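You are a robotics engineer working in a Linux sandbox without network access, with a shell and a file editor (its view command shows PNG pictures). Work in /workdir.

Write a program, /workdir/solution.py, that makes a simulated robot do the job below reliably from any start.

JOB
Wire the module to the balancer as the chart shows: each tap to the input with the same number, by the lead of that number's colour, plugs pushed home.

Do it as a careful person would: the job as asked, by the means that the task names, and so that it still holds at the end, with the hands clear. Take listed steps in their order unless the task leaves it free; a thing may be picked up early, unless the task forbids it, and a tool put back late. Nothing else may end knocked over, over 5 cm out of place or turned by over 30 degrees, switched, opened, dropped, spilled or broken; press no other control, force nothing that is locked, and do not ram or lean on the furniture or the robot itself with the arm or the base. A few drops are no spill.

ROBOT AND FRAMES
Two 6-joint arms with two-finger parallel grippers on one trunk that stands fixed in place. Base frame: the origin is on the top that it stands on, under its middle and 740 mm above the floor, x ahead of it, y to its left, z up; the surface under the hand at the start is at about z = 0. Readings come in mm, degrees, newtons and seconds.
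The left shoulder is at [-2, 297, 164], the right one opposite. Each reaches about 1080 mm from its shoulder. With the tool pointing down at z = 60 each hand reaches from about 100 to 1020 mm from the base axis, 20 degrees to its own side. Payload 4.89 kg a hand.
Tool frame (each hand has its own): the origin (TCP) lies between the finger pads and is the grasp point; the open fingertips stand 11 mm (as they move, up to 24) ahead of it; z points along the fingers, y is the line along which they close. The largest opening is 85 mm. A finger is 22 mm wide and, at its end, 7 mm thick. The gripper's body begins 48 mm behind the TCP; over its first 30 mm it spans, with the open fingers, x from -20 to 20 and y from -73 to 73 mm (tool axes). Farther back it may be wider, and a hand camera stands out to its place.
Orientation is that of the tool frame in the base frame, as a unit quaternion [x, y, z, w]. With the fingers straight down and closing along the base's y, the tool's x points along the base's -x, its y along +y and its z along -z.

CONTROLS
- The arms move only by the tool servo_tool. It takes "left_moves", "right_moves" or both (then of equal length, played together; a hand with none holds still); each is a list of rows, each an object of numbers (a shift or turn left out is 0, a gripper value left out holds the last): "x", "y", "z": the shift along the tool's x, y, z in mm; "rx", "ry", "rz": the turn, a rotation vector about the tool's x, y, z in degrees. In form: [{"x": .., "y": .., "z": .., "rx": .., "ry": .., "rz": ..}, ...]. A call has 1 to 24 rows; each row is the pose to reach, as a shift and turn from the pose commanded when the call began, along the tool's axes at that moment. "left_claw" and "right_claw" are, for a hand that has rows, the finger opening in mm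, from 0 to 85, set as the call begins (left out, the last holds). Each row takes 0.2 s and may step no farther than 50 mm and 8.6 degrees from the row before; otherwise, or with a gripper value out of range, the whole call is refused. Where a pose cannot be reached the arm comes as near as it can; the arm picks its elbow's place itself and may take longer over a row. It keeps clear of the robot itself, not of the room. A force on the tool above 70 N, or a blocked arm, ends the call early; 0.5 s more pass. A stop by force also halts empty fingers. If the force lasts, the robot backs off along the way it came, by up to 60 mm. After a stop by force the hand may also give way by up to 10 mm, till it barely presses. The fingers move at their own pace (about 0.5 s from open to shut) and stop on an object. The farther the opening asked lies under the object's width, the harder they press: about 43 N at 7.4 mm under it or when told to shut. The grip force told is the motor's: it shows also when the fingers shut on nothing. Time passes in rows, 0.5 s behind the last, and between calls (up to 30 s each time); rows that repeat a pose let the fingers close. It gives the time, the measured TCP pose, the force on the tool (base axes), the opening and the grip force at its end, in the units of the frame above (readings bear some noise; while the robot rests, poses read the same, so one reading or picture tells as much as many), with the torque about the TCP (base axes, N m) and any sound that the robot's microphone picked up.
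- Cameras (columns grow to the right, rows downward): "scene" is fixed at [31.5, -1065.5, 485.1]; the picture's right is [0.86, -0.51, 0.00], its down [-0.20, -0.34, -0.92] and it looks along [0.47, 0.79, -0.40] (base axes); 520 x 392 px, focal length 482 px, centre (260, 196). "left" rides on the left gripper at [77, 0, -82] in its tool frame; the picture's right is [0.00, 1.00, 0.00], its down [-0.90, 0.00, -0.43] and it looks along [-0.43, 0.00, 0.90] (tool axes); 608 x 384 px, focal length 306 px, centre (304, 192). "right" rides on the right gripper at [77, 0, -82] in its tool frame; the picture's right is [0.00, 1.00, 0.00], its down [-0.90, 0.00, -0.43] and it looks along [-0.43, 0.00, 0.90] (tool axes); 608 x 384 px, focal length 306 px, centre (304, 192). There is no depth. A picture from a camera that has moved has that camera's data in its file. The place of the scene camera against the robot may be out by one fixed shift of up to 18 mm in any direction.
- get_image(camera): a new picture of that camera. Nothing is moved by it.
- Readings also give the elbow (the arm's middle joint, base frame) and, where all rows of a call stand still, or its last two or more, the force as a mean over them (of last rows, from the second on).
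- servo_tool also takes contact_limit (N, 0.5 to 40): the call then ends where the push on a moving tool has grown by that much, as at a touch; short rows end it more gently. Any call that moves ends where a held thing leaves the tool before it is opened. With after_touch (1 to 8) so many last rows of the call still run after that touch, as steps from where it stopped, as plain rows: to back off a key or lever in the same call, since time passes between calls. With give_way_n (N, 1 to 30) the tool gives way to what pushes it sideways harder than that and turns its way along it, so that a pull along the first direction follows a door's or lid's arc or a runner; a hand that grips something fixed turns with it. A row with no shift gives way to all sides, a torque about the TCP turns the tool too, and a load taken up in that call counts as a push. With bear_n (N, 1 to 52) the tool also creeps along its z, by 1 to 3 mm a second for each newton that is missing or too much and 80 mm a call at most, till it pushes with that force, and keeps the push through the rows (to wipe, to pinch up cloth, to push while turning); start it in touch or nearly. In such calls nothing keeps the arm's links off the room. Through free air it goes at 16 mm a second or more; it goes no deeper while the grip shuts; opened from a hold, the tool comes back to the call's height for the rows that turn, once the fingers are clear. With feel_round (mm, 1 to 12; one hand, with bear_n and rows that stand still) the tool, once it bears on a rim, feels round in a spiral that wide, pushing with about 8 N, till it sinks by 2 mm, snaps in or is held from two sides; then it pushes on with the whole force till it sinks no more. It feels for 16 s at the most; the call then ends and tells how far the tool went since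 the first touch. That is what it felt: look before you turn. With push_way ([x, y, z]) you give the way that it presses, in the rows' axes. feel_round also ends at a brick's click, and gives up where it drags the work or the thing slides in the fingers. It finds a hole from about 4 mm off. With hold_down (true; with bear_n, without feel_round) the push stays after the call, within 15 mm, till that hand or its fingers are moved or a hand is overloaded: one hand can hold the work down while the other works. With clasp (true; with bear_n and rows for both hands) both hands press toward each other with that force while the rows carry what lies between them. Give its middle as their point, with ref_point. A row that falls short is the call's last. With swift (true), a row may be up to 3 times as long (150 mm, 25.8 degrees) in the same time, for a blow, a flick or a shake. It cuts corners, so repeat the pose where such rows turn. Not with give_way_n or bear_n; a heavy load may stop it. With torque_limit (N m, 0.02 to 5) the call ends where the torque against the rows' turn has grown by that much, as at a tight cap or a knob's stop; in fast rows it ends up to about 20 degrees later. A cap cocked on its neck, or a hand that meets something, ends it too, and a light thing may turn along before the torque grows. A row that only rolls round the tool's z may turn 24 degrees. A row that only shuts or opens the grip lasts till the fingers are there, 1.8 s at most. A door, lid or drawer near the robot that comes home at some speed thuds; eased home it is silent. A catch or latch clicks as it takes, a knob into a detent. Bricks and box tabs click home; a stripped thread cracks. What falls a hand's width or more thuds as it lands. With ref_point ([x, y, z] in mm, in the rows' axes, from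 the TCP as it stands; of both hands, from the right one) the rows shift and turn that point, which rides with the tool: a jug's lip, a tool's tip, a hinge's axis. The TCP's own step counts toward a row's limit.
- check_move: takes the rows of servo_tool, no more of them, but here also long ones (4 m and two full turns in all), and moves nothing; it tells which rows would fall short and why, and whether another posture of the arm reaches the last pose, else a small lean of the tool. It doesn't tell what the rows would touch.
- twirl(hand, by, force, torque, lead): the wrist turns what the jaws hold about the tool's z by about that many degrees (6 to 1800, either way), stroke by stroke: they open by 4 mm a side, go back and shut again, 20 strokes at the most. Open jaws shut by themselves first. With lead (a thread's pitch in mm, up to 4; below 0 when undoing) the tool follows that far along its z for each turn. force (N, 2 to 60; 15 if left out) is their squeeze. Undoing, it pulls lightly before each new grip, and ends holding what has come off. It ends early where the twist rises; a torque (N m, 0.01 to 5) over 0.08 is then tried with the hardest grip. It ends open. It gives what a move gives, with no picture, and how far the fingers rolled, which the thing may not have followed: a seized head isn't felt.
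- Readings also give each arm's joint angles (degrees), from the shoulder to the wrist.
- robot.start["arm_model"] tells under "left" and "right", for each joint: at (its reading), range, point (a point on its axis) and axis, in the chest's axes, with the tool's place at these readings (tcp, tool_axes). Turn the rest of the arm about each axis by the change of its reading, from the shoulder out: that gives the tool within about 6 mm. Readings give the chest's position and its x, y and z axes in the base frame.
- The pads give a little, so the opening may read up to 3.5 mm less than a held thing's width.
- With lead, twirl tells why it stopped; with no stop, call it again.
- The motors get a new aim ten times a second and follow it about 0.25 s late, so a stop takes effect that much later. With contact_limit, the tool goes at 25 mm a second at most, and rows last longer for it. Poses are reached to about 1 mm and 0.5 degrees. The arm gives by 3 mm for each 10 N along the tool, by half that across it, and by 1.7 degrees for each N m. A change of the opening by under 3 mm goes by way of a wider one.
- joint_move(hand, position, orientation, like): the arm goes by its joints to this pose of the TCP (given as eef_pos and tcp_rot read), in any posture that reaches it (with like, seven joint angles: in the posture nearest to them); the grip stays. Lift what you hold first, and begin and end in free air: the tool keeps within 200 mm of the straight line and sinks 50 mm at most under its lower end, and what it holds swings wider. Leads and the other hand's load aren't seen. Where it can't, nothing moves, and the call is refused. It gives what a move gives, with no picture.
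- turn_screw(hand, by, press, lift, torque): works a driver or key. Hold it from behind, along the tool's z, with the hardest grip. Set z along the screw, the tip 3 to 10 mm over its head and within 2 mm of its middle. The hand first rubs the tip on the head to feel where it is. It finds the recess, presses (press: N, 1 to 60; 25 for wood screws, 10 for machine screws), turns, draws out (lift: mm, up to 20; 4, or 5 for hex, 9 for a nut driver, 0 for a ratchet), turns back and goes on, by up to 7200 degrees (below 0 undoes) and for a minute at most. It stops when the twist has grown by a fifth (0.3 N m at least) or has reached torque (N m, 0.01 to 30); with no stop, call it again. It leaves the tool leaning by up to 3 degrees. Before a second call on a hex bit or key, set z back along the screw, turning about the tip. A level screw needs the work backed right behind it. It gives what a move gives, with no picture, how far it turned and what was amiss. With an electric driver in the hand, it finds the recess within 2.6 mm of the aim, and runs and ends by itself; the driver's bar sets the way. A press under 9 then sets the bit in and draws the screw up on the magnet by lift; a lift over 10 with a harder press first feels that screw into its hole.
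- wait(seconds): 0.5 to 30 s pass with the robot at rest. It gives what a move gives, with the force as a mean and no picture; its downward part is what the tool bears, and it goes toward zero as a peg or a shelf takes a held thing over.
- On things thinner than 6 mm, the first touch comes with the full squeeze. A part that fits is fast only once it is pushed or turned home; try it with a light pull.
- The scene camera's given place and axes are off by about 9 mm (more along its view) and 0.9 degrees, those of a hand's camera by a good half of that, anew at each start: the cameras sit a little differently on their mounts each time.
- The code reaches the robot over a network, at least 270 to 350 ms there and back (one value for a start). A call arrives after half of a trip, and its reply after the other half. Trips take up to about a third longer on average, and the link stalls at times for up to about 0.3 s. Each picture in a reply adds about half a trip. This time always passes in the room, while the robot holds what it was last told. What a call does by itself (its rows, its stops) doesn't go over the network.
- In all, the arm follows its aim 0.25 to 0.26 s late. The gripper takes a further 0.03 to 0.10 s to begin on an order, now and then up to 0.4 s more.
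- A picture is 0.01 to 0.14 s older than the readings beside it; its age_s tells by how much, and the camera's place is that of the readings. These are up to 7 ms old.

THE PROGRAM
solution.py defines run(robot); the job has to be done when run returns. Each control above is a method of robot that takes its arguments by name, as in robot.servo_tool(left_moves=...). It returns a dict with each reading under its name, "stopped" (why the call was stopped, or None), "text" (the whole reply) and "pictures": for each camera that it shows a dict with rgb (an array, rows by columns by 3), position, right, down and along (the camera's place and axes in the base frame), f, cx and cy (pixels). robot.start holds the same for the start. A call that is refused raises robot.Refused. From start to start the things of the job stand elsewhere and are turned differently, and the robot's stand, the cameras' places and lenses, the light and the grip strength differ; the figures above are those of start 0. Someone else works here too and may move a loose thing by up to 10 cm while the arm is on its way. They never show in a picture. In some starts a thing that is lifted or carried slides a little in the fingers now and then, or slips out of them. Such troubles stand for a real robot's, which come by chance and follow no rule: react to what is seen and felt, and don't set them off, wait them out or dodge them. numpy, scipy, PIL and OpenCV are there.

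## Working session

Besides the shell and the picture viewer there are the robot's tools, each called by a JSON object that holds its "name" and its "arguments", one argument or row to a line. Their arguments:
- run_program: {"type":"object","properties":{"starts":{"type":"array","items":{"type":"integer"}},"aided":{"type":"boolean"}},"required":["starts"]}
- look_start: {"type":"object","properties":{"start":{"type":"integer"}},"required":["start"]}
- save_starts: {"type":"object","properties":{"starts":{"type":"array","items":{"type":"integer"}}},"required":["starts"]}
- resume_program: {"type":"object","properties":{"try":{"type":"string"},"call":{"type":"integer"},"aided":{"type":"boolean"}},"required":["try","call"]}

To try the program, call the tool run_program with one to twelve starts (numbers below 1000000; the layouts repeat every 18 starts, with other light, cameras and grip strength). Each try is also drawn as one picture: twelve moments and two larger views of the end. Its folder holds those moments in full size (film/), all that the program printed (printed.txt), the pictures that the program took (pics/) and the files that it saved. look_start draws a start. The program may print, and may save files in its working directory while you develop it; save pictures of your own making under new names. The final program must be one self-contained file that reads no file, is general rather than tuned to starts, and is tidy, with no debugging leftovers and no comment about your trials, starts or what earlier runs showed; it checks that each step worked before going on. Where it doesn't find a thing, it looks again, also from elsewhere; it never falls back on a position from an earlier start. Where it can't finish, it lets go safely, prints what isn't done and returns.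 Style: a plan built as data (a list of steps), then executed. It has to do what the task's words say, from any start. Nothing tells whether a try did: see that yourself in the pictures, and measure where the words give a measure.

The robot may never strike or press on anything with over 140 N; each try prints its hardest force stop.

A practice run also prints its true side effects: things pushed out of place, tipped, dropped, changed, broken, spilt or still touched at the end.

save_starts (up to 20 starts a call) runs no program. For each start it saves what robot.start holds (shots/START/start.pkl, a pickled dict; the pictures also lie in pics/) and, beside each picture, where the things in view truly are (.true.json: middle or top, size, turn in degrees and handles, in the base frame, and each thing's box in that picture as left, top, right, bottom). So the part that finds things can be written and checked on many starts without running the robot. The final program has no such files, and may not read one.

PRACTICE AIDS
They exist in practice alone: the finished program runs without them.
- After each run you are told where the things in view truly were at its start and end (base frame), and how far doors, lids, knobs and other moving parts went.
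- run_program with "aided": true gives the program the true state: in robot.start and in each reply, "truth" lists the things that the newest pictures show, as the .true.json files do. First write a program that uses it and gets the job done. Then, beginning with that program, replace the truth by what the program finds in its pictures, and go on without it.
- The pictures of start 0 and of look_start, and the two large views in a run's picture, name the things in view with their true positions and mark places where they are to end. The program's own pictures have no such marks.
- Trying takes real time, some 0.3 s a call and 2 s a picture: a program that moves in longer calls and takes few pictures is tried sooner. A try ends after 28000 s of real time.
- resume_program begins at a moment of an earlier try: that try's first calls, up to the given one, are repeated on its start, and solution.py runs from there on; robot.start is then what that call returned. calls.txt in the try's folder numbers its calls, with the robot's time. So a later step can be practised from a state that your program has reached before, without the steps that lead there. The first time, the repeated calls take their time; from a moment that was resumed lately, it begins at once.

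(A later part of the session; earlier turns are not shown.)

```bash
cd /workdir && cat src/p5*.py
```

```text
# ---------------------------------------------------------------- the bench

CHART_WIDTH, CHART_LEAN, STRIPE_PITCH = 423.0, 30.0, 49.0
LABEL_BEHIND, LABEL_SIZE = 45.0, (23.0, 200.0)
Socket = namedtuple("Socket", "box number")


def on_floor(place):
    return pose([place[0], place[1], 0], turn(UP, np.degrees(place[2])))


def nearest_hand(point):
    """The hand that is best placed to work at this point."""
    return min(HANDS, key=lambda hand: abs(distance(point[:2], SHOULDER[:2] * [1, -SIDE[hand]]) - 470))


class Bench:
    """What stands on the bench, and the pictures that tell of it."""

    def __init__(self, rig):
        self.rig = rig
        self.rows, self.tables, self.chart, self.plugged = {}, {}, None, {}
        unexplored = [Box(pose([450, 0, 60]), [500, 1400, 130]), Box(pose([800, 0, 120]), [300, 1000, 260])]
        rig.furnish(unexplored, unexplored)

    def look(self, hand, T=None):
        if T is not None:
            self.rig.travel(hand, T)
        view = self.rig.picture(hand)
        if self.tables:
            plugs = [Box(self.seated(socket), [18, 17, 32], (colour,)) for socket, colour in self.plugged.items()]
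            interpret(view, self.things() + plugs, self.tables[hand])
        return view

    def try_looks(self, hand, poses):
        """Pictures from those of the poses that the hand can get to."""
        views = []
        for T in poses:
            try:
                views.append(self.look(hand, T))
            except Trouble:
                continue
        return views

    def sockets(self, name):
        return socket_places(self.rows[name], SOCKET_TOP[name])

    def seated(self, socket, yaw=0.0, row=None):
        """The pose of a plug that is home in this socket; at yaw 0 its boot points to the other box."""
        row = self.rows[socket.box] if row is None else row
        yaw += np.degrees(row[2]) + 180 * (socket.box == "balancer")
        return pose(socket_places(row, SOCKET_TOP[socket.box])[socket.number] + UP * BODY[2], turn(UP, yaw) @ DOWN)

    def strips(self):
        base = on_floor(self.rows["balancer"])
        return [Box(base @ pose([x, y, 12]), [42, 168, 24]) for x in (-15, 205) for y in (-280, 280)]

    def holes(self):
        return np.vstack([carry(strip.T, [[0, y, 12] for y in (-63, -21, 21, 63)]) for strip in self.strips()])

    def things(self):
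        """Boxes for all that stands on the bench."""
        module, base = on_floor(self.rows["module"]), on_floor(self.rows["balancer"])
        things = [Box(module @ pose([14, 0, 50]), [102, 256, 100], ("black", "yellow", "blue", "white")),
                  Box(base @ pose([-5, 0, 27.5]), [80, 278, 55], ("white",))]
        things += self.strips() + [Box(base @ pose([2, y, 2]), [22, 22, 5], ("white", "black")) for y in (-153, 153)]
        things += [Box(base @ pose([590, 0, 30]), [90, 2000, 60], COLOURS),
                   Box(base @ pose([200, 800, 0]), [2000, 80, 2], COLOURS)]
        if self.chart is not None:
            things += [Box(self.board() @ pose([0, 150, -20]), [CHART_WIDTH + 6, 306, 44], COLOURS),
                       Box(self.chart @ pose([110, 0, 5]), [190, CHART_WIDTH + 10, 10], COLOURS)]
        return things

    def board(self):
        """The chart's face: x to the reader's right, y up the board, from the middle of its lower edge."""
        return self.chart @ pose(axes=turn([0, 1, 0], CHART_LEAN) @ frame([-1, 0, 0], np.array([0.0, -1.0, 0.0])))

    def furnish(self):
        module, base = on_floor(self.rows["module"]), on_floor(self.rows["balancer"])
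        solids = self.things() + [Box(base @ pose([200, 885, 500]), [3000, 200, 1400])]
        if self.chart is None:
            solids.append(Box(base @ pose([430, 0, 130]), [280, 600, 260]))
        self.rig.furnish(solids, [Box(base, [3000, 3000, 100]), Box(base @ pose([95, 0, 0]), [290, 760, 140]),
                                  Box(base @ pose([50, 0, 0]), [200, 300, 240]),
                                  Box(module @ pose([-20, 0, 0]), [190, 290, 310])])

    def side_looks(self, side):
        x, y = self.rows["balancer"][:2]
        return [looking(np.array([x + dx, y + side * 290, 390]), lean) for dx, lean in ((70, 0), (260, 8))]

    def find_boxes(self):
        """Find both rows of sockets and calibrate the cameras on them."""
        rig, views = self.rig, []
        rig.travel("left", PARKING["left"][0])
        for eye in ([420, -20, 590], [380, -160, 520], [380, 120, 520]):
            views += self.try_looks("right", [looking(np.array(eye, float))])
            self.rows = {name: find_row(views, name) for name in SOCKET_TOP}
            if all(row is not None for row in self.rows.values()):
                break
        else:
            raise Trouble("the module and the balancer were not found")
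        self.furnish()
        middle = np.append((self.rows["module"][:2] + self.rows["balancer"][:2]) / 2, 0)
        for hand in HANDS[::-1]:
            side = SIDE[hand]
            poses = [looking(middle + [0, side * 110, 290], 18, -side * 90), looking(middle + [50, 0, 390]),
                     looking(middle + [0, -side * 70, 290], 22, side * 90), looking(middle + [-90, 0, 270], 25)]
            rig.park(OTHER[hand], poses)
            views += self.try_looks(hand, poses + self.side_looks(side))
        mounts, self.rows, misfit = calibrate(views, self.rows)
        if misfit > 0.8:
            raise Trouble("the cameras could not be calibrated")
        rig.adopt(mounts)
        for hand in HANDS:
            rig.mat[hand] = np.median([view.mat for view in views if view.hand == hand], axis=0)
            self.tables[hand] = paint_table(rig.mat[hand])
        self.furnish()

    def row_seen(self, view, box):
        """The row of sockets as the rings in this picture place it, or None if they are not near where they were."""
        row, places = self.rows[box], rings_on_level(view, SOCKET_TOP[box])[1]
        apart = np.linalg.norm(places[:, None] - self.sockets(box), axis=2)
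        near = apart.min(axis=1) < 7
        if not near.any():
            return None
        return least_squares(lambda new: np.append((socket_places(new, SOCKET_TOP[box])[apart.argmin(axis=1)[near]] - places[near]),
                                                   20 * (new[2] - row[2])), row, loss="soft_l1", f_scale=0.4).x

    def label_seen(self, view):
        """The module's row of sockets as its yellow label in this picture places it, or None."""
        image = (view.rgb + 1.0) * MAT_PAINT / view.mat
        yellow = (image[..., 1] > 1.8 * image[..., 2]) & (image[..., 0] > 0.7) & (image[..., 0] < 1.45 * image[..., 1])
        yellow = cv2.morphologyEx(cv2.morphologyEx(yellow.astype(np.uint8), cv2.MORPH_CLOSE, np.ones((9, 9), np.uint8)),
                                  cv2.MORPH_OPEN, np.ones((13, 13), np.uint8))
        places = view.on_level(np.argwhere(yellow)[:, ::-1].astype(float), SOCKET_TOP["module"])[:, :2]
        places = places[np.linalg.norm(places - self.rows["module"][:2], axis=1) < 240]
        if len(places) < 100:
            return None
        corners = cv2.boxPoints(cv2.minAreaRect(places.astype(np.float32))).astype(float)
        short, long = sorted(corners[[1, 3]] - corners[0], key=np.linalg.norm)
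        if abs(np.linalg.norm(long) - LABEL_SIZE[1]) > 14 or np.linalg.norm(short) > LABEL_SIZE[0] + 12:
            return None
        yaw = np.arctan(-long[0] / long[1])
        return np.append(corners.mean(axis=0) - LABEL_BEHIND * np.array([np.cos(yaw), np.sin(yaw)]), yaw)

    def find_module_again(self):
        """Look whether the module has been moved, and take note of where it is."""
        x, y = self.rows["module"][:2]
        free = [hand for hand in sorted(HANDS, key=lambda hand: hand != nearest_hand([x, y])) if hand not in self.rig.loads]
        for hand, (ahead, aside, lean) in itertools.product(free, ((50, 0, 0), (40, 110, 0), (110, 190, -8))):
            for view in self.try_looks(hand, [looking(np.array([x + ahead, y + SIDE[hand] * aside, 430]), lean)]):
                row = self.label_seen(view)
                if row is not None:
                    if np.abs((row - self.rows["module"]) * [1, 1, 100]).max() > 4:
                        self.rows["module"] = row
                        self.follow_module([view])
                    return

    def follow_module(self, views):
        """Keep track of the module by its rings.  False if the pictures show none where they were."""
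        rows = [row for row in (self.row_seen(view, "module") for view in views) if row is not None]
        if rows:
            self.rows["module"] = rows[0]
        self.furnish()
        return bool(rows)

    def free_place(self, views, colour, here, load, hand, shunned):
        """A bare spot on the mat, not far from here, with room round it for the hands."""
        x, y = self.rows["balancer"][:2]
        grid = np.mgrid[-140:340:4, -640:640:4, 3:4].reshape(3, 120, 320).transpose(1, 2, 0) + [x, y, 0]
        others = [k for name, k in PAINT_INDEX.items() if name != colour]
        seen = np.array([view.sees(grid) for view in views])
        covered = [view.sample(cv2.blur(view.shares[..., others].sum(axis=2, dtype=np.uint8), (3, 3)), view.project(grid)) > 150
                   for view in views]
        bare = seen.any(axis=0) & ~(seen & covered).any(axis=0)
        room = np.min([solid.gap(grid) * (1 if solid.corners()[:, 2].max() < 30 else 0.55) for solid in self.rig.solids], axis=0)
        merit = np.minimum(4 * ndimage.distance_transform_edt(bare), 45) + np.minimum(1.5 * room, 80)
        merit -= 0.06 * np.linalg.norm(grid - here, axis=2) + np.maximum(170 - np.abs(grid[..., 1] - y), 0)
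        for place in shunned:
            merit -= 0.6 * np.maximum(60 - np.linalg.norm(grid - place, axis=2), 0)
        if load.anchor is not None:
            merit -= np.maximum(np.linalg.norm(grid - load.anchor, axis=2) - LEASH + 50, 0)
        for h in HANDS:
            reach = np.linalg.norm(grid[..., :2] - SHOULDER[:2] * [1, -SIDE[h]], axis=2)
            merit -= (200 if h == hand else 10) * ((reach < 270) | (reach > 780))
        return grid.reshape(-1, 3)[merit.argmax()]

    def chart_place(self, view):
        """The pose of the middle of the chart's lower edge, from the corners of its white margin, or None."""
        image = (view.rgb + 1.0) * MAT_PAINT / view.mat
        plain = (np.abs(image[..., 0] / image[..., 2] - 1.02) < 0.14) & (image.sum(axis=2) > 2.4)
        plain = cv2.morphologyEx(plain.astype(np.uint8), cv2.MORPH_OPEN, np.ones((13, 13), np.uint8))
        places = view.on_level(np.argwhere(plain)[:, ::-1].astype(float), 0)
        ahead = places[:, :2] - self.rows["balancer"][:2]
        places = places[(ahead[:, 0] > 255) & (np.abs(ahead[:, 1]) < 420) & view.sees(places, -3)]
        if len(places) == 0:
            return None
        left, right = (places[np.argmin(places[:, 0] + k * places[:, 1])] for k in (-0.5, 0.5))
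        if abs(distance(left, right) - CHART_WIDTH) > 14:
            return None
        return on_floor([*(left + right)[:2] / 2, np.arctan2(right[0] - left[0], left[1] - right[1])])

    def read_chart(self):
        """Find the chart and give the colours of its stripes, number 1 first."""
        x, y = self.rows["balancer"][:2]
        hand = "left" if y > 0 else "right"
        for shift, lean in (([200, 0, 480], 34), ([230, 60, 430], 34), ([230, -60, 430], 34), ([140, 0, 520], 38)):
            for view in self.try_looks(hand, [looking(np.add([x, y, 0.0], shift), lean)]):
                self.chart = self.chart_place(view)
                if self.chart is None:
                    continue
                stripes = [[[(k - 3.5) * STRIPE_PITCH, up, 0] for up in range(122, 196, 4)] for k in range(8)]
                rgb = view.sample(view.rgb, view.project(carry(self.board(), np.array(stripes))))
                likely = paint_likelihoods(self.tables[hand], rgb)[..., :8] + 1e-9
                shares = (likely / likely.sum(axis=2, keepdims=True)).mean(axis=1)
                numbers, colours = linear_sum_assignment(-shares)
                if np.sort(shares[numbers, colours])[1] > 0.35:
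                    self.furnish()
                    return [COLOURS[k] for k in colours]
        raise Trouble("the chart could not be read")

    def spots(self, views, colour, least=1):
        """Places where the pictures show a lump of this colour as thick as a plug, the surest first."""
        maps, lines = [], []
        for view in views:
            scale = view.f / max(view.eye[2] - 20, 100) * -view.T[2, 2]
            blurred = cv2.GaussianBlur(evidence(view, colour), (0, 0), 3.6 * scale)
            peaks = (blurred > 0.1) & (blurred == ndimage.maximum_filter(blurred, int(14 * scale) | 1))
            pixels = np.argwhere(peaks)[np.argsort(-blurred[peaks])[:12], ::-1].astype(float)
            maps.append(blurred)
            lines += [view.on_level(pixels[:, None], np.arange(7.0, 125, 4)[:, None])]
        points = np.concatenate(lines)
        seen = np.array([view.sees(points, 8) for view in views])
        values = np.array([view.sample(blurred, view.project(points)) for view, blurred in zip(views, maps)])
        gaps = np.min([points[..., 2]] + [thing.gap(points) for thing in self.rig.solids], axis=0)
        scores = (values * seen).sum(axis=0) / (seen.sum(axis=0) + 0.4) - 0.001 * points[..., 2]
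        scores[(gaps < 3) | (gaps > 36) | (seen.sum(axis=0) < min(len(views) - 1, least))] = -1
        scores[np.hypot(points[..., 0] - SHOULDER[0], np.abs(points[..., 1]) + SHOULDER[1]) < 84] = -1
        found = []
        for k in np.argsort(-scores.max(axis=1)):
            point, score = points[k, scores[k].argmax()], scores[k].max()
            if score > 0.12 and all(distance(point, other) > 26 for other, _ in found):
                found.append((point, score))
        return found

    def standing_spots(self, views, colour):
        """Places where the pictures show a plug of this colour that stands in a hole of a strip."""
        found, maps = [], [cv2.blur(evidence(view, colour), (5, 5)) for view in views]
        for point in self.holes() + UP * BODY[2]:
            back = point + UP * BODY[2]
            showing = [view for view, own in zip(views, maps) if view.sees(back) and view.sample(own, view.project(back)) > -0.2]
            if showing:
                poses = np.array([pose(point, turn(UP, yaw) @ DOWN) for yaw in range(0, 360, 20)])
                score, ideal = np.sum([Patch(view, colour, point).score(poses, 1.1) for view in showing], axis=0)
                if (score / (ideal + 100)).max() > 0.28:
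                    found.append(point)
        return found

    def near_look(self, hand, point, wish, reach=185.0):
        """A picture of the point from near by; wish rates the directions of sight."""
        rig = self.rig
        leans = [np.eye(3)] + [turn(axis, by) for axis in ([1, 0, 0], [0, 1, 0]) for by in (-42, -22, 22, 42)]
        sights = [CAMERA_IN_TOOL[:3, :3] @ unit([x, y, 1]) for x in (-0.55, 0, 0.55) for y in (-0.35, 0.02)]
        axes = np.array([turn(UP, yaw) @ lean @ DOWN for yaw in range(0, 360, 45) for lean in leans])
        ways = np.concatenate([axes @ sight for sight in sights])
        poses = np.tile(np.eye(4), (len(ways), 1, 1))
        poses[:, :3, :3] = np.tile(axes, (len(sights), 1, 1))
        poses[:, :3, 3] = point - reach * ways - poses[:, :3, :3] @ CAMERA_IN_TOOL[:3, 3]
        merit = wish(ways) - 0.08 * np.abs(solve_arm(hand, poses)[0] - solve_arm(hand, rig.aim[hand])[0]).max(axis=1)
        for offset in ([0, 0, 0], [12, 0, 0], [-12, 0, 0], [0, 12, 0], [0, -12, 0]):
            merit -= 9 * np.any([thing.hit(point + offset, -ways)[0] < reach for thing in self.things()], axis=0)
        other = rig.standing(OTHER[hand]) if OTHER[hand] in rig.loads else None
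        headroom = rig.headroom(hand, poses, 85)
        usable = (rig.gap(hand, poses, 85, 20, other) > 0) & (headroom > -25) & (ways[:, 2] < -0.2)
        for k in [k for k in np.argsort(-merit - 1.5 * np.minimum(headroom, 0)) if usable[k]][:4]:
            try:
                rig.travel(hand, poses[k], 85)
                return self.look(hand)
            except Trouble:
                continue
        raise Trouble(f"the {hand} hand cannot get a look")

    def close_look(self, point, earlier):
        """A picture of the point from a side that the earlier pictures lack."""
        def wish(ways):
            slant = np.degrees(np.arccos(-ways[:, 2]))
            apart = [np.degrees(np.arccos(np.clip(ways @ unit(point - view.eye), -1, 1))) for view in earlier]
            return np.minimum(np.min(apart, axis=0), 52) - np.maximum(slant - 40, 0) if earlier else -np.abs(slant - 22)

        hand = earlier[-1].hand if earlier else nearest_hand(point)
        for hand, reach in itertools.product((hand, OTHER[hand]), (185.0, 240.0)):
            try:
                return self.near_look(hand, point, wish, reach)
            except Trouble:
                continue
        raise Trouble("no hand can get a close look")
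```

```bash
cd /workdir && cat src/p6*.py src/p7*.py
```

```text
# ---------------------------------------------------------------- plugs

# A plug's frame: the origin is in the middle of its body, z runs along the pin and x along the lead's boot.
BODY = np.array([7.5, 6.5, 16.0])
PIN_LENGTH, PIN_TIP, BOOT_AT = 18.0, 34.0, 8.0
PIN_POINTS = np.array([[0, 0, z] for z in np.linspace(18, 32.5, 6)])
BOOT_POINTS = np.array([[x, 0, BOOT_AT] for x in np.linspace(9, 21.5, 6)])
OUTLINE = np.vstack([Box(np.eye(4), 2 * BODY - 1.4).corners(), [[17, 0, BOOT_AT], [0, 0, PIN_TIP]]])
LOOK_ALIKE_TURNS = [pose(axes=turn([1, 0, 0], flip) @ turn(UP, roll)) for flip in (0, 180) for roll in (0, 90, 180, 270)]


def body_samples():
    """Points on the three faces and nine edges that an eye on the plug's positive side sees, with axis and extent."""
    cells = [(np.arange(count) + 0.5) / count * 2 - 1 for count in (4, 4, 8)]
    faces, edges = [], []
    for axis in range(3):
        grid = list(itertools.product(*(cells[k] if k != axis else [1] for k in range(3))))
        area = 4 * BODY.prod() / BODY[axis] / len(grid)
        faces += [(*np.multiply(point, BODY - 0.3), axis, area) for point in grid]
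        for signs in ((1, 1), (1, -1), (-1, 1)):
            length = 1.7 * BODY[axis] / len(cells[axis]) * (0.5 if signs == (1, 1) else 1)
            edges += [(*np.insert(np.array(signs, float), axis, 0.85 * t) * (BODY - 0.45), axis, length) for t in cells[axis]]
    return np.array(faces), np.array(edges)


FACE_SAMPLES, EDGE_SAMPLES = body_samples()


class Patch:
    """The part of a view round a point, made ready for scoring poses of a plug of one colour."""

    SIZE, SCALE, DIRECTIONS = 240, 2.0, 12

    def __init__(self, view, colour, point):
        self.view = view
        self.zoom = self.SCALE * view.depth(point) / view.f
        self.origin = self.SIZE / 2 - self.zoom * view.project(point)
        warp = np.column_stack([np.eye(2) * self.zoom, self.origin])

        def cut(image, outside=0.0, flags=cv2.INTER_LINEAR):
            return cv2.warpAffine(image.astype(np.float32), warp, (self.SIZE,) * 2, flags=flags, borderValue=outside)

        self.known_depth = cut(np.minimum(view.known_depth, 1e4), flags=cv2.INTER_NEAREST)
        red, green, blue = np.log(cut(view.rgb * (MAT_PAINT / view.mat), tuple(MAT_PAINT)) + 0.04).transpose(2, 0, 1)
        gold = np.clip(((red + green) / 2 - blue - 0.05) / 0.5, 0, 1) * np.exp(-np.maximum(np.abs(red - green - 0.15) - 0.15, 0) * 6)
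        regions = [cut(evidence(view, colour)), gold]
        self.regions = {blur: [cv2.GaussianBlur(region, (0, 0), blur * self.SCALE * k) for region, k in zip(regions, (1, 0.55))]
                        for blur in (2.4, 1.1)}
        light = cv2.GaussianBlur(cut(np.log(view.rgb + 20.0), (4.5,) * 3), (0, 0), 0.6 * self.SCALE)
        across, down = (cv2.Sobel(light, -1, *order) * (self.SCALE / 8) for order in ((1, 0), (0, 1)))
        angles = np.arange(self.DIRECTIONS) * np.pi / self.DIRECTIONS
        slopes = np.array([np.linalg.norm(np.cos(a) * down - np.sin(a) * across, axis=2) for a in angles], np.float32)
        slopes = np.maximum(slopes - np.roll(slopes, self.DIRECTIONS // 2, axis=0), 0)
        self.edges = (slopes / (slopes + 0.07)).reshape(-1, self.SIZE)

    def score(self, poses, blur, pin=1.0):
        """How well each pose fits, and what a perfect fit would get; both in square mm of the plug's outline."""
        view = self.view
        eye = np.einsum("nji,nj->ni", poses[:, :3, :3], view.eye - poses[:, :3, 3])
        toward, signs = unit(eye), np.where(eye < 0, -1.0, 1.0)[:, None]
        facing, across = np.abs(toward), np.sqrt(np.maximum(1 - toward ** 2, 0))
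        stalks = np.vstack([PIN_POINTS, BOOT_POINTS])
        local = np.concatenate([FACE_SAMPLES[:, :3] * signs, stalks + 0 * signs, EDGE_SAMPLES[:, :3] * signs], axis=1)
        axes = poses[:, :3, :3].transpose(0, 2, 1) @ view.T[:3, :3]
        middle = ((poses[:, :3, 3] - view.eye) @ view.T[:3, :3])[:, None]
        camera = (local @ axes + middle).astype(np.float32)
        pixels = camera[..., :2] / camera[..., 2:] * np.float32(view.f * self.zoom)
        pixels += (view.middle * self.zoom + self.origin).astype(np.float32)
        seen = camera[..., 2] < cv2.remap(self.known_depth, pixels, None, cv2.INTER_NEAREST) + 3

        steps, spread = -stalks / (toward[:, None] + 1e-9), BODY / (facing[:, None] + 1e-9)
        enter, leave = (steps - spread).max(axis=2), (steps + spread).min(axis=2)
        free = enter > leave
        free[:, :6] |= leave[:, :6] < 0
        face_axis, edge_axis = FACE_SAMPLES[:, 3].astype(int), EDGE_SAMPLES[:, 3].astype(int)
        weights = np.concatenate([FACE_SAMPLES[:, 4] * facing[:, face_axis],
                                  free * np.repeat(across[:, [2, 0]] * [30 * pin, 20], 6, axis=1),
                                  2.6 * EDGE_SAMPLES[:, 4] * across[:, edge_axis]], axis=1) * seen

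        slant = axes[..., :2] - middle[..., :2] * axes[..., 2:] / middle[..., 2:]
        direction = np.round(np.arctan2(slant[..., 1], slant[..., 0]) * self.DIRECTIONS / np.pi) % self.DIRECTIONS
        n = len(FACE_SAMPLES)
        pixels[:, n + 12:, 1] += direction[:, edge_axis] * self.SIZE
        own, gold = self.regions[blur]
        values = np.concatenate([cv2.remap(image, np.ascontiguousarray(part), None, cv2.INTER_LINEAR) for image, part in
                                 zip((own, gold, own, self.edges), np.split(pixels, [n, n + 6, n + 12], axis=1))], axis=1)
        along = unit(slant[:, 2]).astype(np.float32)[:, None] * self.SCALE
        aside = along[..., ::-1] * np.float32([1, -1])
        flanks = [cv2.remap(gold, pixels[:, n:n + 6] + k * aside, None, cv2.INTER_LINEAR) for k in (-3.3, -1, 1, 3.3)]
        cap = cv2.remap(gold, pixels[:, n + 5:n + 6] + along * np.float32([[0], [2.8]]), None, cv2.INTER_LINEAR)
        values[:, n:n + 6] = 0.4 * (values[:, n:n + 6] + flanks[1] + flanks[2]) - 0.5 * (flanks[0] + flanks[3]) - 0.2
        values[:, n + 5] += 1.5 * (cap[:, 0] - cap[:, 1]) - 0.7
        values[:, n + 12:] -= 0.15
        return (values * weights).sum(axis=1), 0.75 * weights.sum(axis=1)


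def climb(score, poses, spreads, tries, random):
    """Improve each pose by random steps.  Gives the poses and their scores, best first."""
    best = score(poses)
    for spread in spreads:
        children = jiggled(np.repeat(poses, tries, axis=0), spread, random).reshape(len(poses), tries, 4, 4)
        scores = score(children.reshape(-1, 4, 4)).reshape(len(poses), tries)
        better = scores.max(axis=1) > best
        poses = np.where(better[:, None, None], children[np.arange(len(poses)), scores.argmax(axis=1)], poses)
        best = np.maximum(best, scores.max(axis=1))
    order = np.argsort(-best)
    return poses[order], best[order]


def shrinking(first, last, count, shape=(1, 1, 1, 4, 4, 7)):
    return np.outer(np.geomspace(first, last, count), shape)


Fit = namedtuple("Fit", "T quality lead")


def fit_plug(views, colour, point, things, holes):
    """The pose of the plug near the point, how well it fits (1 is perfect), and its lead over any other pose."""
    random = np.random.default_rng(1)
    patches = [Patch(view, colour, point) for view in views]
    things = [thing for thing in things if thing.gap(point) < 45]
    holes = holes[np.linalg.norm(holes - point, axis=1) < 50]

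    def score(poses, blur=1.1):
        outline = OUTLINE @ poses[:, :3, :3].transpose(0, 2, 1) + poses[:, None, :3, 3]
        gaps = np.min([outline[..., 2]] + [thing.gap(outline) for thing in things], axis=0)
        for hole in holes:
            gaps[np.linalg.norm(outline[:, -1, :2] - hole[:2], axis=1) < 3, -1] = 0
        sunk = np.maximum(-gaps - 0.8, 0).sum(axis=1)
        return sum(patch.score(poses, blur)[0] for patch in patches) - 6 * len(patches) * sunk

    def rough(poses):
        return score(poses, 2.4)

    poses = np.tile(np.eye(4), (2500, 1, 1))
    poses[:, :3, :3] = Rotation.from_quat(random.normal(size=(2500, 4))).as_matrix()
    poses[:, :3, 3] = point + random.normal(size=(2500, 3)) * 4.5
    upright = [pose(hole + UP * BODY[2], turn(UP, yaw) @ DOWN) for hole in holes for yaw in range(0, 360, 45)]
    poses = np.concatenate([poses[np.argsort(-rough(poses))[:24]], np.reshape(upright, (-1, 4, 4))])
    poses, _ = climb(rough, poses, shrinking(4, 1.5, 6), 10, random)
    poses = np.array([T @ change for T in poses[:3] for change in LOOK_ALIKE_TURNS] + list(poses[3:8]))
    poses, _ = climb(score, poses, shrinking(2.2, 0.7, 7), 12, random)
    poses = np.array([poses[0] @ change for change in LOOK_ALIKE_TURNS] + list(poses[1:4]))
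    poses, scores = climb(score, poses, shrinking(1.2, 0.3, 9), 20, random)
    (T, *_), (best, *_) = climb(score, poses[:2], shrinking(0.6, 0.15, 8), 60, random)
    ideal = sum(patch.score(T[None], 1.1)[1][0] for patch in patches) + 150
    rival = max([s for other, s in zip(poses, scores) if angle_between(other, T) > 45], default=0)
    return Fit(T, best / ideal, (best - rival) / ideal)


PINCHED = {"pin": np.array([[0, 0, 19], [0, 0, 33]]), "top": np.array([[-7, 0, -14], [7, 0, -14], [0, 0, 8]])}


def fit_held(views, colour, tool, grip, kind):
    """The pose of a held plug in the tool's frame, starting from the grip as last known, and how well it fits."""
    random = np.random.default_rng(1)
    patches = [Patch(view, colour, carry(tool @ grip, [0, 0, 9])) for view in views]
    pinched, pin = carry(grip, PINCHED[kind]).mean(axis=0), 8.0 if kind == "top" else 1.0

    def score(grips, blur=1.1):
        points = PINCHED[kind] @ grips[:, :3, :3].transpose(0, 2, 1) + grips[:, None, :3, 3]
        strain = 12 * (points[..., 1] ** 2).sum(axis=1) + 3 * np.linalg.norm(points.mean(axis=1) - pinched, axis=1)
        turned = np.degrees(np.arccos(np.clip(((grips[:, :3, :3] * grip[:3, :3]).sum(axis=(1, 2)) - 1) / 2, -1, 1)))
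        return sum(patch.score(tool @ grips, blur, pin)[0] for patch in patches) - pin * (strain + 0.5 * turned)

    rolls = range(-165, 181, 15) if kind == "pin" else [0]
    grips = np.array([pose(pinched + [x, 0, z], turn([0, 1, 0], pitch)) @ pose(-pinched) @ grip @ pose(axes=turn(UP, roll))
                      for pitch in range(-48, 49, 8) for roll in rolls for x, z in ((0, 0), (-4, 0), (4, 0), (0, 4), (0, 9))])
    shape = (1, 1, 1, 3, 3, 6) if kind == "pin" else (1, 0.4, 1, 1, 4, 1)
    grips = np.concatenate([grip[None], grips[np.argsort(-score(grips, 2.4))[:9]]])
    grips, _ = climb(score, grips, shrinking(2, 0.5, 8, shape), 20, random)
    (best, *_), _ = climb(score, grips[:2], shrinking(0.6, 0.12, 9, shape), 60, random)
    found, ideal = np.sum([patch.score((tool @ best)[None], 1.1, pin) for patch in patches], axis=0)[:, 0]
    return best, found / (ideal + 100)


# ---------------------------------------------------------------- grasps

TIP = fingertip(0)
WIDTHS = {"top": (11.3, 14.0), "pin": (2.6, 5.2), "body": (10.5, 19.0), "lead": (0.7, 7.5)}
Grasp = namedtuple("Grasp", "merit kind hand T opening")


def clutter(views, T, colour, reach):
    """Points on leads and other plugs within reach of this plug, and which of them have its colour."""
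    shape = (reach + 1, reach + 1, reach // 3 + 15)
    corner = np.array([T[0, 3] - reach, T[1, 3] - reach, max(T[2, 3] - shape[2], 2)])
    cells = np.indices(shape, np.int16).reshape(3, -1).T
    parts = [Box(T, 2 * BODY + 2), Box(T @ pose([0, 0, 25]), [6, 6, 21])]
    alive, votes = np.ones((len(cells), 8), bool), np.zeros((len(cells), 8), np.int8)
    for view in views:
        points = corner + 2 * cells
        shares = view.shares[..., :8].copy()
        shares[..., PAINT_INDEX["yellow"]] += view.shares[..., PAINT_INDEX["gold"]]
        shares = cv2.morphologyEx(shares, cv2.MORPH_OPEN, np.ones((3, 3), np.uint8))
        pixels = view.project(points)
        body, pin = (part.hit(view.eye, points - view.eye)[0] for part in parts)
        seen = view.sees(points, 0) & (np.minimum(body, pin) > 1)
        alive &= ~seen[:, None] | (view.sample(shares, pixels) > 100)
        telling = np.tile(seen[:, None], 8)
        telling[:, PAINT_INDEX["white"]] &= np.isinf(view.sample(view.known_depth, pixels))
        telling[:, PAINT_INDEX["yellow"]] &= np.isinf(pin)
        telling[:, PAINT_INDEX[colour]] &= np.isinf(body)
        cells, alive, votes = (a[alive.any(axis=1)] for a in (cells, alive, votes + telling))
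    points = corner + 2.0 * cells
    alive &= (votes >= 2) & (np.min([part.gap(points) for part in parts], axis=0) > 2)[:, None]
    for flags in alive.T:
        grid = np.zeros(shape, bool)
        grid[tuple(cells[flags].T)] = True
        lumps = ndimage.label(grid, np.ones((3, 3, 3)))[0][tuple(cells[flags].T)]
        flags[flags] = np.bincount(lumps)[lumps] >= 16
    return points[alive.any(axis=1)], alive[alive.any(axis=1), PAINT_INDEX[colour]]


def reaching(point, z, x, depth):
    """The tool pose whose fingertips reach this far past the point."""
    return pose(point + (depth - TIP) * unit(z), frame(z, x))


def top_grips(pitches=(0,), depths=(24,)):
    """Grips from behind on the narrow sides of the body, as tool poses in the plug's frame."""
    return [reaching(np.array([0, 0, depth - 11 * abs(np.sin(np.radians(pitch))) - BODY[2]]), turn([0, 1, 0], pitch) @ UP,
                     np.array([side, 0.0, 0.0]), 0) for side in (-1, 1) for pitch in pitches for depth in depths]


def off_the_mat(tool, opening):
    """The tool pose, drawn back as far as it takes for the fingertips to clear the mat, and how far that is."""
    lowest = carry(tool, finger_points(opening))[:, 2].min()
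    by = max(0.9 - lowest, 0) / max(-tool[2, 2], 0.1)
    return backed(tool, by), by


def grasp_options(T, lead, leaning):
    """Ways to take a plug, as (kind, tool pose, opening, cost); lead holds points on its lead."""
    pin, options = T[:3, 2], []
    for grip in top_grips((0, -16, 16, -32, 32), (24, 18, 14)):
        cost = 2.5 * (grip[0, 0] > 0) + 5 * abs(grip[0, 2]) + 0.2 * abs(grip[2, 3] + 16)
        options += [("top", T @ grip, opening, cost + 0.2 * (23 - opening)) for opening in (23, 19)]
    if abs(pin[2]) < 0.8:
        square, upright = frame(pin, -UP)[:, 0], np.degrees(np.arcsin(pin[2]))
        for roll, pitch in itertools.product((0, -12, 12, -25, 25, -40, 40), (0, upright, -14, 14, -28, 28)):
            z = turn(pin, roll) @ turn(np.cross(pin, square), pitch) @ square
            for along, depth, opening in itertools.product((29, 31, 33), (3.5, 7), (17, 11)):
                tool, _ = off_the_mat(reaching(carry(T, [0, 0, along]), z, -pin, depth), opening)
                held = carry(inverse(tool) @ T, PIN_POINTS)
                hold = np.sort(np.minimum(TIP - held[:, 2], 5) * (np.abs(held[:, 0]) < 11.5))[-4:]
                if hold.min() > 1.6:
                    options.append(("pin", tool, opening, 6 + 0.04 * abs(pitch) + 0.5 * (along - 29) - 0.8 * hold.mean()
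                                    + 0.25 * (17 - opening)))
    for axis, along, side in itertools.product((0, 1), (0, -9), (-1, 1)):
        if abs(T[2, axis]) < 0.6 and (axis, along) != (0, 0):
            z = frame(T[:3, axis], -UP)[:, 0]
            tool, by = off_the_mat(reaching(carry(T, [0, 0, along]), z, side * np.cross(T[:3, axis], z), 5), 25)
            options += [("body", backed(tool, more), 25, 11 + 0.3 * (by + more)) for more in (0, 3) if by + more < 6]
    boot = carry(T, [17, 0, BOOT_AT])
    leans = [-UP] + [turn(UP, yaw) @ turn([0, 1, 0], 28) @ -UP for yaw in range(0, 360, 90) if leaning]
    _, firsts = np.unique(lead // 9, axis=0, return_index=True)
    for point in lead[firsts]:
        near = lead[np.linalg.norm(lead - point, axis=1) < 9]
        if len(near) >= 10:
            point = near.mean(axis=0)
            _, extent, (way, *_) = np.linalg.svd(near - point, full_matrices=False)
            if extent[1] < 0.55 * extent[0]:
                for side, z, (depth, opening) in itertools.product((-1, 1), leans, ((9, 19), (7, 13), (3, 13))):
                    if abs(z @ way) < 0.8:
                        tool, by = off_the_mat(reaching(point, z, side * way, depth), opening)
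                        cost = 12.5 + 0.06 * distance(point, boot) - 0.3 * (depth - by) - 0.1 * (opening - 13)
                        options.append(("lead", tool, opening, cost))
    return options


@functools.cache
def finger_points(opening):
    """Points on the outside of both fingers (tool frame)."""
    cells = np.array(list(itertools.product((-1, 0, 1), (-1, 1), (-0.3, 0.3, 0.7, 1))))
    points = np.vstack([middle + cells * size / 2 for middle, size in list(finger_blocks(opening))[:2]])
    return np.vstack([points, points * [1, -1, 1]])


def rank_grasps(rig, T, points, own, leaning):
    """The grasps of this plug that the hands can make, the best first; points lie on what is in the way."""
    things = [solid for solid in rig.solids if solid.gap(T[:3, 3]) < 200]
    plug = carry(T, np.vstack([np.mgrid[-1:1.1:0.5, -1:1.1:0.5, -1:1.1:0.25].reshape(3, -1).T * BODY, BOOT_POINTS[:4]]))
    options, rated = grasp_options(T, points[own], leaning), []
    apart = ~own | (Box(T @ pose([12, 0, BOOT_AT]), [16, 4, 4]).gap(points) > 5)
    points, own = points[apart], own[apart]
    for kind, tool, opening, cost in options:
        slant = np.degrees(np.arccos(np.clip(-tool[2, 2], -1, 1)))
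        fingers = carry(tool, finger_points(opening))
        room = min([thing.gap(fingers).min() for thing in things] + [9])
        if slant > 52 or fingers[:, 2].min() < 0.6 or room < 0.8:
            continue
        back = inverse(tool)
        if kind in ("pin", "lead"):
            body = carry(back, plug)
            if min(hand_gap(body, 4).min(), hand_gap(body, opening).min()) < 1.2:
                continue
        local = carry(back, points)
        local, same = (a[(np.abs(local[:, 0]) < 19) & (local[:, 2] < TIP + 4)] for a in (local, own))
        if kind == "lead":
            local = local[~same | (np.abs(local[:, 1]) > 5)]
        gaps = np.sort(np.append(hand_gap(local, opening), [9] * 5))
        caught = (np.abs(local[:, 0]) < 11.5) & (np.abs(local[:, 1]) < opening / 2) & (local[:, 2] < TIP - 0.5)
        merit = np.clip(gaps[4], 0, 3) + 1.2 * min(room, 3) - cost - 0.07 * slant
        merit -= 7 * min(np.sum(gaps < 0) / 25, 1.5) + 13 * min(caught.sum() / 16, 1)
        rated.append((merit, kind, tool, opening))
    rated = sorted(rated, key=lambda option: -option[0])
    grasps = []
    for hand, kind in itertools.product(HANDS, WIDTHS):
        best = [option for option in rated if option[1] == kind][:300 if leaning else 80]
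        if best:
            tools = np.array([option[2] for option in best])
            clear = np.all([rig.gap(hand, tools @ pose([0, 0, -by]), 20, -1) > 0 for by in (0, 25, 60)], axis=0)
            far = 0.004 * distance(T[:3, 3], SHOULDER * [1, -SIDE[hand], 0])
            grasps += [Grasp(merit - far, kind, hand, tool, opening)
                       for (merit, _, tool, opening), ok in zip(best, clear) if ok]
    return sorted(grasps, key=lambda grasp: -grasp.merit)
```

```bash
cd /workdir && cat src/p8*.py
```

```text
# ---------------------------------------------------------------- handling

PUSH_LIMIT, HOVER, RELEASE = 22.0, 48.0, 20.5


class Handler:
    """Takes, passes, carries and seats one plug at a time."""

    def __init__(self, rig, bench):
        self.rig, self.bench = rig, bench
        self.hand = self.kind = self.colour = self.grip = None

    def plug(self):
        return self.rig.at[self.hand] @ self.grip

    def hang(self):
        """How much lead there is between the fingers and the plug."""
        return distance(self.grip[:3, 3], UP * TIP) if self.kind == "lead" else 0.0

    def seating(self, hand, grip, socket):
        """The yaw at which this hand can seat a plug that it holds like this, and the cost; None if there is none."""
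        for yaw, cost in ((0, 0), (-12, 1), (12, 1), (180, 6), (168, 7), (192, 7)):
            tool = self.bench.seated(socket, yaw) @ inverse(grip)
            if self.rig.gap(hand, [tool, shifted(tool, UP * (HOVER + PIN_LENGTH))], RELEASE, 1).min() > 0:
                return yaw, cost
        return None

    def shut(self, hand, kind):
        low, high = WIDTHS[kind]
        return low < self.rig.claw(hand, 0) < high

    def holds(self):
        low, high = WIDTHS[self.kind]
        return max(low - 0.5, 0.5) < self.rig.opening[self.hand] < high + 1

    def check_hold(self):
        if not self.holds():
            raise Trouble(f"the plug slipped in the {self.hand} hand")

    def approach(self, hand, goal, slack):
        """Move in along the fingers, gently.  False if something was in the way."""
        rig = self.rig
        if rig.settle(hand, backed(goal, 16), 0.8, 7):
            for _ in range(2):
                short = (goal[:3, 3] - rig.at[hand][:3, 3]) @ goal[:3, 2]
                if short < 0.6 or not rig.line(hand, backed(rig.aim[hand], -short), 3.5, contact_limit=6):
                    break
        return distance(rig.at[hand][:3, 3], goal[:3, 3]) < slack

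    def withdraw(self, hand, opening, by=55):
        self.rig.claw(hand, opening)
        self.rig.line(hand, backed(self.rig.aim[hand], by), 25)

    def take(self, grasp, T, colour, anchor):
        """Pick the plug up; anchor is where the other end of its lead is held fast, if it is."""
        rig, hand = self.rig, grasp.hand
        rig.park(OTHER[hand], [grasp.T, backed(grasp.T, 48)])
        rig.travel(hand, backed(grasp.T, 48), grasp.opening)
        if not self.approach(hand, grasp.T, 3.5 if grasp.kind == "pin" else 6):
            self.withdraw(hand, grasp.opening)
            raise Trouble("the fingers met something on the way in")
        tool = rig.at[hand]
        if not self.shut(hand, grasp.kind):
            width = rig.opening[hand]
            self.withdraw(hand, max(grasp.opening, width + 5))
            raise Trouble(f"the fingers shut to {width} mm")
        self.hand, self.kind, self.colour = hand, grasp.kind, colour
        self.grip = self.centred(inverse(tool) @ T, grasp.kind)
        rig.loads[hand] = Load(np.clip(self.hang(), 25, 60), anchor, LEASH - 0.5 * self.hang())
        out = -T[:3, 2] if T[2, 2] < -0.9 and self.kind == "top" else UP
        risen = rig.line(hand, shifted(rig.aim[hand], 32 * out), 8, contact_limit=PUSH_LIMIT)
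        self.check_hold()
        if not risen and rig.stopped:
            raise Trouble("the plug does not come up")

    @staticmethod
    def centred(grip, kind):
        """The grip once the pads have squared the plug up between them."""
        if kind not in PINCHED:
            return grip
        middle = PINCHED[kind].mean(axis=0)
        x = np.cross([0, np.sign(grip[1, 1]), 0], grip[:3, 2]) if kind == "top" else grip[:3, 0]
        axes = frame(grip[:3, 2] * [1, 0, 1], x)
        return pose(carry(grip, middle) * [1, 0, 1] - axes @ middle, axes)

    def carry_to(self, goal):
        self.rig.travel(self.hand, goal)
        self.check_hold()

    def measure(self, views):
        """Find anew how the plug sits in the fingers."""
        grip, quality = fit_held(views, self.colour, self.rig.at[self.hand], self.grip, self.kind)
        if quality < 0.2 and self.kind == "pin":
            raise Trouble("the plug is not seen in the hand")
        if quality > 0.1:
            self.grip = grip

    def tow(self, stuck, side):
        """Walk the held plug outward, so that the lead drags its other plug from where it is stuck into the open."""
        x, y = self.bench.rows["balancer"][:2]
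        places = np.mgrid[-100:451:50, 250:701:50, 110:111].reshape(3, -1).T * [1, side, 1] + [x, y, 0]
        dragged = places + unit(stuck - places) * np.minimum(np.linalg.norm(stuck - places, axis=1), LEASH)[:, None]
        order = np.argsort(np.linalg.norm(dragged - [x + 95, y + side * 280, 0], axis=1))
        for place, yaw in itertools.product(places[order[:40]], (0, -45, 45)):
            with contextlib.suppress(NoWay):
                return self.carry_to(pose(place, turn(UP, yaw) @ self.rig.aim[self.hand][:3, :3]))

    def receiving_grips(self, hand, socket):
        """The grips from behind (tool in the plug's frame) with which this hand can seat the plug, with their costs."""
        ways = [(grip, self.seating(hand, inverse(grip), socket)) for grip in top_grips()]
        return [(grip, way[1] + 2.0 * (grip[0, 0] > 0)) for grip, way in ways if way is not None]

    def meetings(self, socket):
        """Poses of the plug in the air at which the other hand can take it over, the best first."""
        rig, giver, taker = self.rig, self.hand, OTHER[self.hand]
        target, here, anchor = self.bench.seated(socket)[:3, 3], self.plug()[:3, 3], rig.loads[giver].anchor
        x, y = self.bench.rows["balancer"][:2]
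        upright = frame(UP, self.grip[2, :3]).T
        axes = np.array([frame(turn(UP, 90 * SIDE[giver] + heading) @ turn([0, 1, 0], slope) @ [1, 0, 0], -UP) @ upright
                         for heading in range(-60, 61, 20) for slope in (35, 45, 55)])
        places = np.mgrid[20:171:75, -300:301:60, 140:231:45].reshape(3, -1).T + [x, y, 0]
        cost = np.linalg.norm(places - here, axis=1) + np.linalg.norm(places - target, axis=1) + 0.6 * places[:, 2]
        cost += 2 * np.maximum((places[:, 1] - target[1]) * np.sign(target[1] - here[1]), 0)
        usable = np.min([space.gap(places) for space in rig.loose], axis=0) > 55
        if anchor is not None:
            usable &= np.linalg.norm(places - anchor, axis=1) < LEASH - 45
        found, grips = [], self.receiving_grips(taker, socket)
        for k in [k for k in np.argsort(cost) if usable[k]]:
            poses = np.array([pose(places[k], turned) for turned in axes])
            tools = poses @ inverse(self.grip)
            giving, leaving = posture(giver, tools, 22), rig.gap(giver, tools @ pose([0, 0, -70]), 22)
            gaps = np.minimum(rig.gap(giver, tools, 22, 15), leaving)
            swing = np.abs(giving.joints[:, 5] - rig.standing(giver).joints[0, 5])
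            for grip, extra in grips:
                room = np.min([gaps] + [rig.gap(taker, poses @ backed(grip, by), 40, 15, giving) for by in (0, 75)], axis=0)
                costs = cost[k] + 40 * extra + 0.2 * swing + 100 * np.abs(poses[:, 2, 2] + 0.707) - 8 * np.minimum(room, 12)
                found += [(costs[n], poses[n], grip) for n in np.argsort(costs) if room[n] > 0][:1]
            if len(found) >= 12:
                break
        return [option[1:] for option in sorted(found, key=lambda option: option[0])]

    def hand_over(self, socket):
        """Pass the plug, held by its pin, to the other hand, which takes it from behind."""
        tried = []
        for _ in range(6):
            for meeting, grip in self.meetings(socket):
                if all(distance(meeting[:3, 3], place) > 1 for place in tried):
                    tried.append(meeting[:3, 3])
                    with contextlib.suppress(NoWay):
                        self.carry_to(meeting @ inverse(self.grip))
                        return self.receive(socket, grip)
                    break
        raise Trouble("the plug could not be handed over")

    def receive(self, socket, grip):
        rig, bench, giver, taker = self.rig, self.bench, self.hand, OTHER[self.hand]
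        views = [bench.look(giver)]
        for _ in range(3):
            standby = backed(self.plug() @ grip, 70)
            rig.travel(taker, standby, 40)
            views.append(bench.look(taker))
            self.measure(views)
            grips = [(cost + 0.05 * angle_between(self.plug() @ way, standby), way)
                     for way, cost in self.receiving_grips(taker, socket)
                     if rig.gap(taker, [self.plug() @ backed(way, by) for by in (0, 35, 70)], 40, 5, rig.standing(giver)).min() > -3]
            if not grips:
                raise NoWay("the other hand cannot reach the plug")
            grip = min(grips, key=lambda option: option[0])[1]
            if angle_between(self.plug() @ grip, standby) < 20:
                break
        T = self.plug()
        rig.line(taker, backed(T @ grip, 40), 20)
        reached, tool = self.approach(taker, T @ grip, 5), rig.at[taker]
        if not (reached and self.shut(taker, "top")):
            self.withdraw(taker, 40, 70)
            self.check_hold()
            raise NoWay("the other hand did not get hold of the plug")
        self.hand, self.kind, self.grip = taker, "top", self.centred(inverse(tool) @ T, "top")
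        rig.loads[taker] = rig.loads.pop(giver)
        self.withdraw(giver, 22, 70)
        self.check_hold()

    def inspect(self, socket):
        """Measure the grip, with the hand's own camera and from the side.  Gives the row of sockets as seen, or None."""
        bench, T = self.bench, self.plug()
        views = [bench.look(self.hand)]
        with contextlib.suppress(Trouble):
            views.append(bench.near_look(OTHER[self.hand], carry(T, [0, 0, 25]),
                                         lambda ways: 80 * np.minimum(np.abs(ways @ T[:3, 1]), 0.78), 200.0))
        rows = [bench.row_seen(view, socket.box) for view in views]
        row = next((row for row in rows if row is not None), None)
        for view, own in zip(views, rows):
            if own is not None:
                view.move(bench.seated(socket, 0, row)[:3, 3] - bench.seated(socket, 0, own)[:3, 3])
        self.measure(views)
        if socket.box == "module" and not bench.follow_module(views):
            bench.find_module_again()
        return row

    def insert(self, socket):
        """Carry the plug, held from behind, to its socket and push it home."""
        rig, bench, hand = self.rig, self.bench, self.hand
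        for _ in range(4):
            way = self.seating(hand, self.grip, socket)
            if way is None:
                raise Trouble(f"the {hand} hand cannot reach the socket")
            tool = bench.seated(socket, way[0]) @ inverse(self.grip)
            rig.park(OTHER[hand], [tool, shifted(tool, UP * 80)])
            self.carry_to(shifted(tool, UP * (HOVER + PIN_LENGTH)))
            home = bench.seated(socket, way[0], self.inspect(socket))
            if distance(home[:2, 3], self.plug()[:2, 3]) > 25:
                continue
            snaps, pops = rig.times_heard("snap"), rig.times_heard("pop")
            if self.push_in(home):
                self.let_go(RELEASE)
                if rig.times_heard("snap") > snaps and rig.times_heard("pop") == pops or self.press(socket):
                    return
                raise Trouble("the plug did not stay in its socket")
            rig.line(hand, shifted(rig.aim[hand], UP * (home[2, 3] + HOVER + PIN_LENGTH - self.plug()[2, 3])), 10)
            self.check_hold()
        raise Trouble("the plug does not go in")

    def push_in(self, home):
        """Lower the pin into the socket and push.  True if it is in, at least far enough to stand by itself."""
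        rig, hand = self.rig, self.hand

        def short():
            return self.plug()[2, 3] - home[2, 3]

        tool = home @ inverse(self.grip)
        if rig.gap(hand, tool, RELEASE, -9, rig.standing(OTHER[hand]))[0] < 0:
            rig.park(OTHER[hand], [tool])
        if not rig.settle(hand, shifted(tool, UP * (PIN_LENGTH + 3.5)), 0.55, CARRY_LIMIT):
            return False
        rig.line(hand, shifted(rig.aim[hand], UP * -11), 2, contact_limit=6)
        if short() > PIN_LENGTH - 4:
            rig.line(hand, shifted(rig.aim[hand], UP * 2))
            rig.play({hand: [rig.aim[hand]] * 2}, bear_n=16, feel_round=4, push_way=list(-rig.aim[hand][2, :3]))
        if 1 < short() < PIN_LENGTH - 4:
            rig.line(hand, shifted(rig.aim[hand], UP * -(short() + 9)), 3, contact_limit=PUSH_LIMIT)
        self.check_hold()
        return short() < 9

    def press(self, socket):
        """Push on the back of the plug in this socket with shut fingers.  True if there is one and it is home."""
        rig, home = self.rig, self.bench.seated(socket)
        for hand, side in itertools.product(sorted(HANDS, key=lambda hand: hand != nearest_hand(home[:3, 3])), (-1, 1)):
            tool = reaching(carry(home, -UP * BODY[2]), -UP, side * home[:3, 0], 0)
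            if rig.gap(hand, [tool, backed(tool, 40)], 0, 1).min() > 0:
                snaps = rig.times_heard("snap")
                rig.park(OTHER[hand], [tool, backed(tool, 40)])
                rig.travel(hand, backed(tool, 40), 0)
                rig.settle(hand, backed(tool, 18), 1.2, PUSH_LIMIT)
                for limit in (PUSH_LIMIT, 34):
                    rig.line(hand, backed(tool, -0.5 * limit), 3, contact_limit=limit)
                    height = rig.at[hand][2, 3] - tool[2, 3]
                    if height < 1.8:
                        break
                rig.line(hand, backed(tool, 50), 25)
                return -3.5 < height < 5 or rig.times_heard("snap") > snaps
        raise Trouble("no hand can press the plug")

    def let_go(self, opening):
        hand, self.hand = self.hand, None
        del self.rig.loads[hand]
        self.withdraw(hand, opening)

    def put_down(self, place, toward):
        """Lay the held plug on the mat at this place, with its lead running toward that point if the arm allows."""
        rig, hand, hang = self.rig, self.hand, self.hang()
        axes = rig.aim[hand][:3, :3]
        if self.kind == "top":
            axes = turn(np.cross(UP, self.plug()[:3, 0]) @ axes[:, 1] * axes[:, 1], 35) @ axes
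        points = np.vstack([finger_points(25)] + [carry(self.grip, OUTLINE)] * (self.kind != "lead"))
        height = 3 + 5 * (self.kind == "lead") - (points @ axes[2]).min()
        options = []
        for yaw in range(-150, 181, 30):
            turned = turn(UP, yaw) @ axes
            run = unit(turned @ (UP * TIP - self.grip[:3, 3] if hang else self.grip[:3, 0]) * [1, 1, 0])
            tool = pose((place - turned @ self.grip[:3, 3]) * [1, 1, 0] + UP * height, turned)
            above = shifted(tool, UP * max(70, hang + 20) - run * max(hang - 45, 0))
            if rig.gap(hand, [tool, above], 25, 2).min() > 0:
                options.append((0.005 * abs(yaw) - run @ unit((toward - place) * [1, 1, 0]), tool, above))
        for _, tool, above in sorted(options, key=lambda option: option[0]):
            with contextlib.suppress(NoWay):
                rig.park(OTHER[hand], [tool, above])
                self.carry_to(above)
                rig.line(hand, tool, 5, contact_limit=6)
                return self.let_go(25)
        raise Trouble("there is no way to lay the plug down")

    def give_up(self):
        """Lower whatever is held till it rests on something, and let it go."""
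        rig, hand = self.rig, self.hand
        if rig.opening[hand] > 0.5:
            way = [shifted(rig.aim[hand], UP * -by) for by in range(0, 300, 5)]
            way = list(itertools.takewhile(lambda T: rig.gap(hand, T, 25, 6)[0] > 0, way))
            if way:
                rig.play({hand: way}, contact_limit=5)
        self.let_go(25)
```

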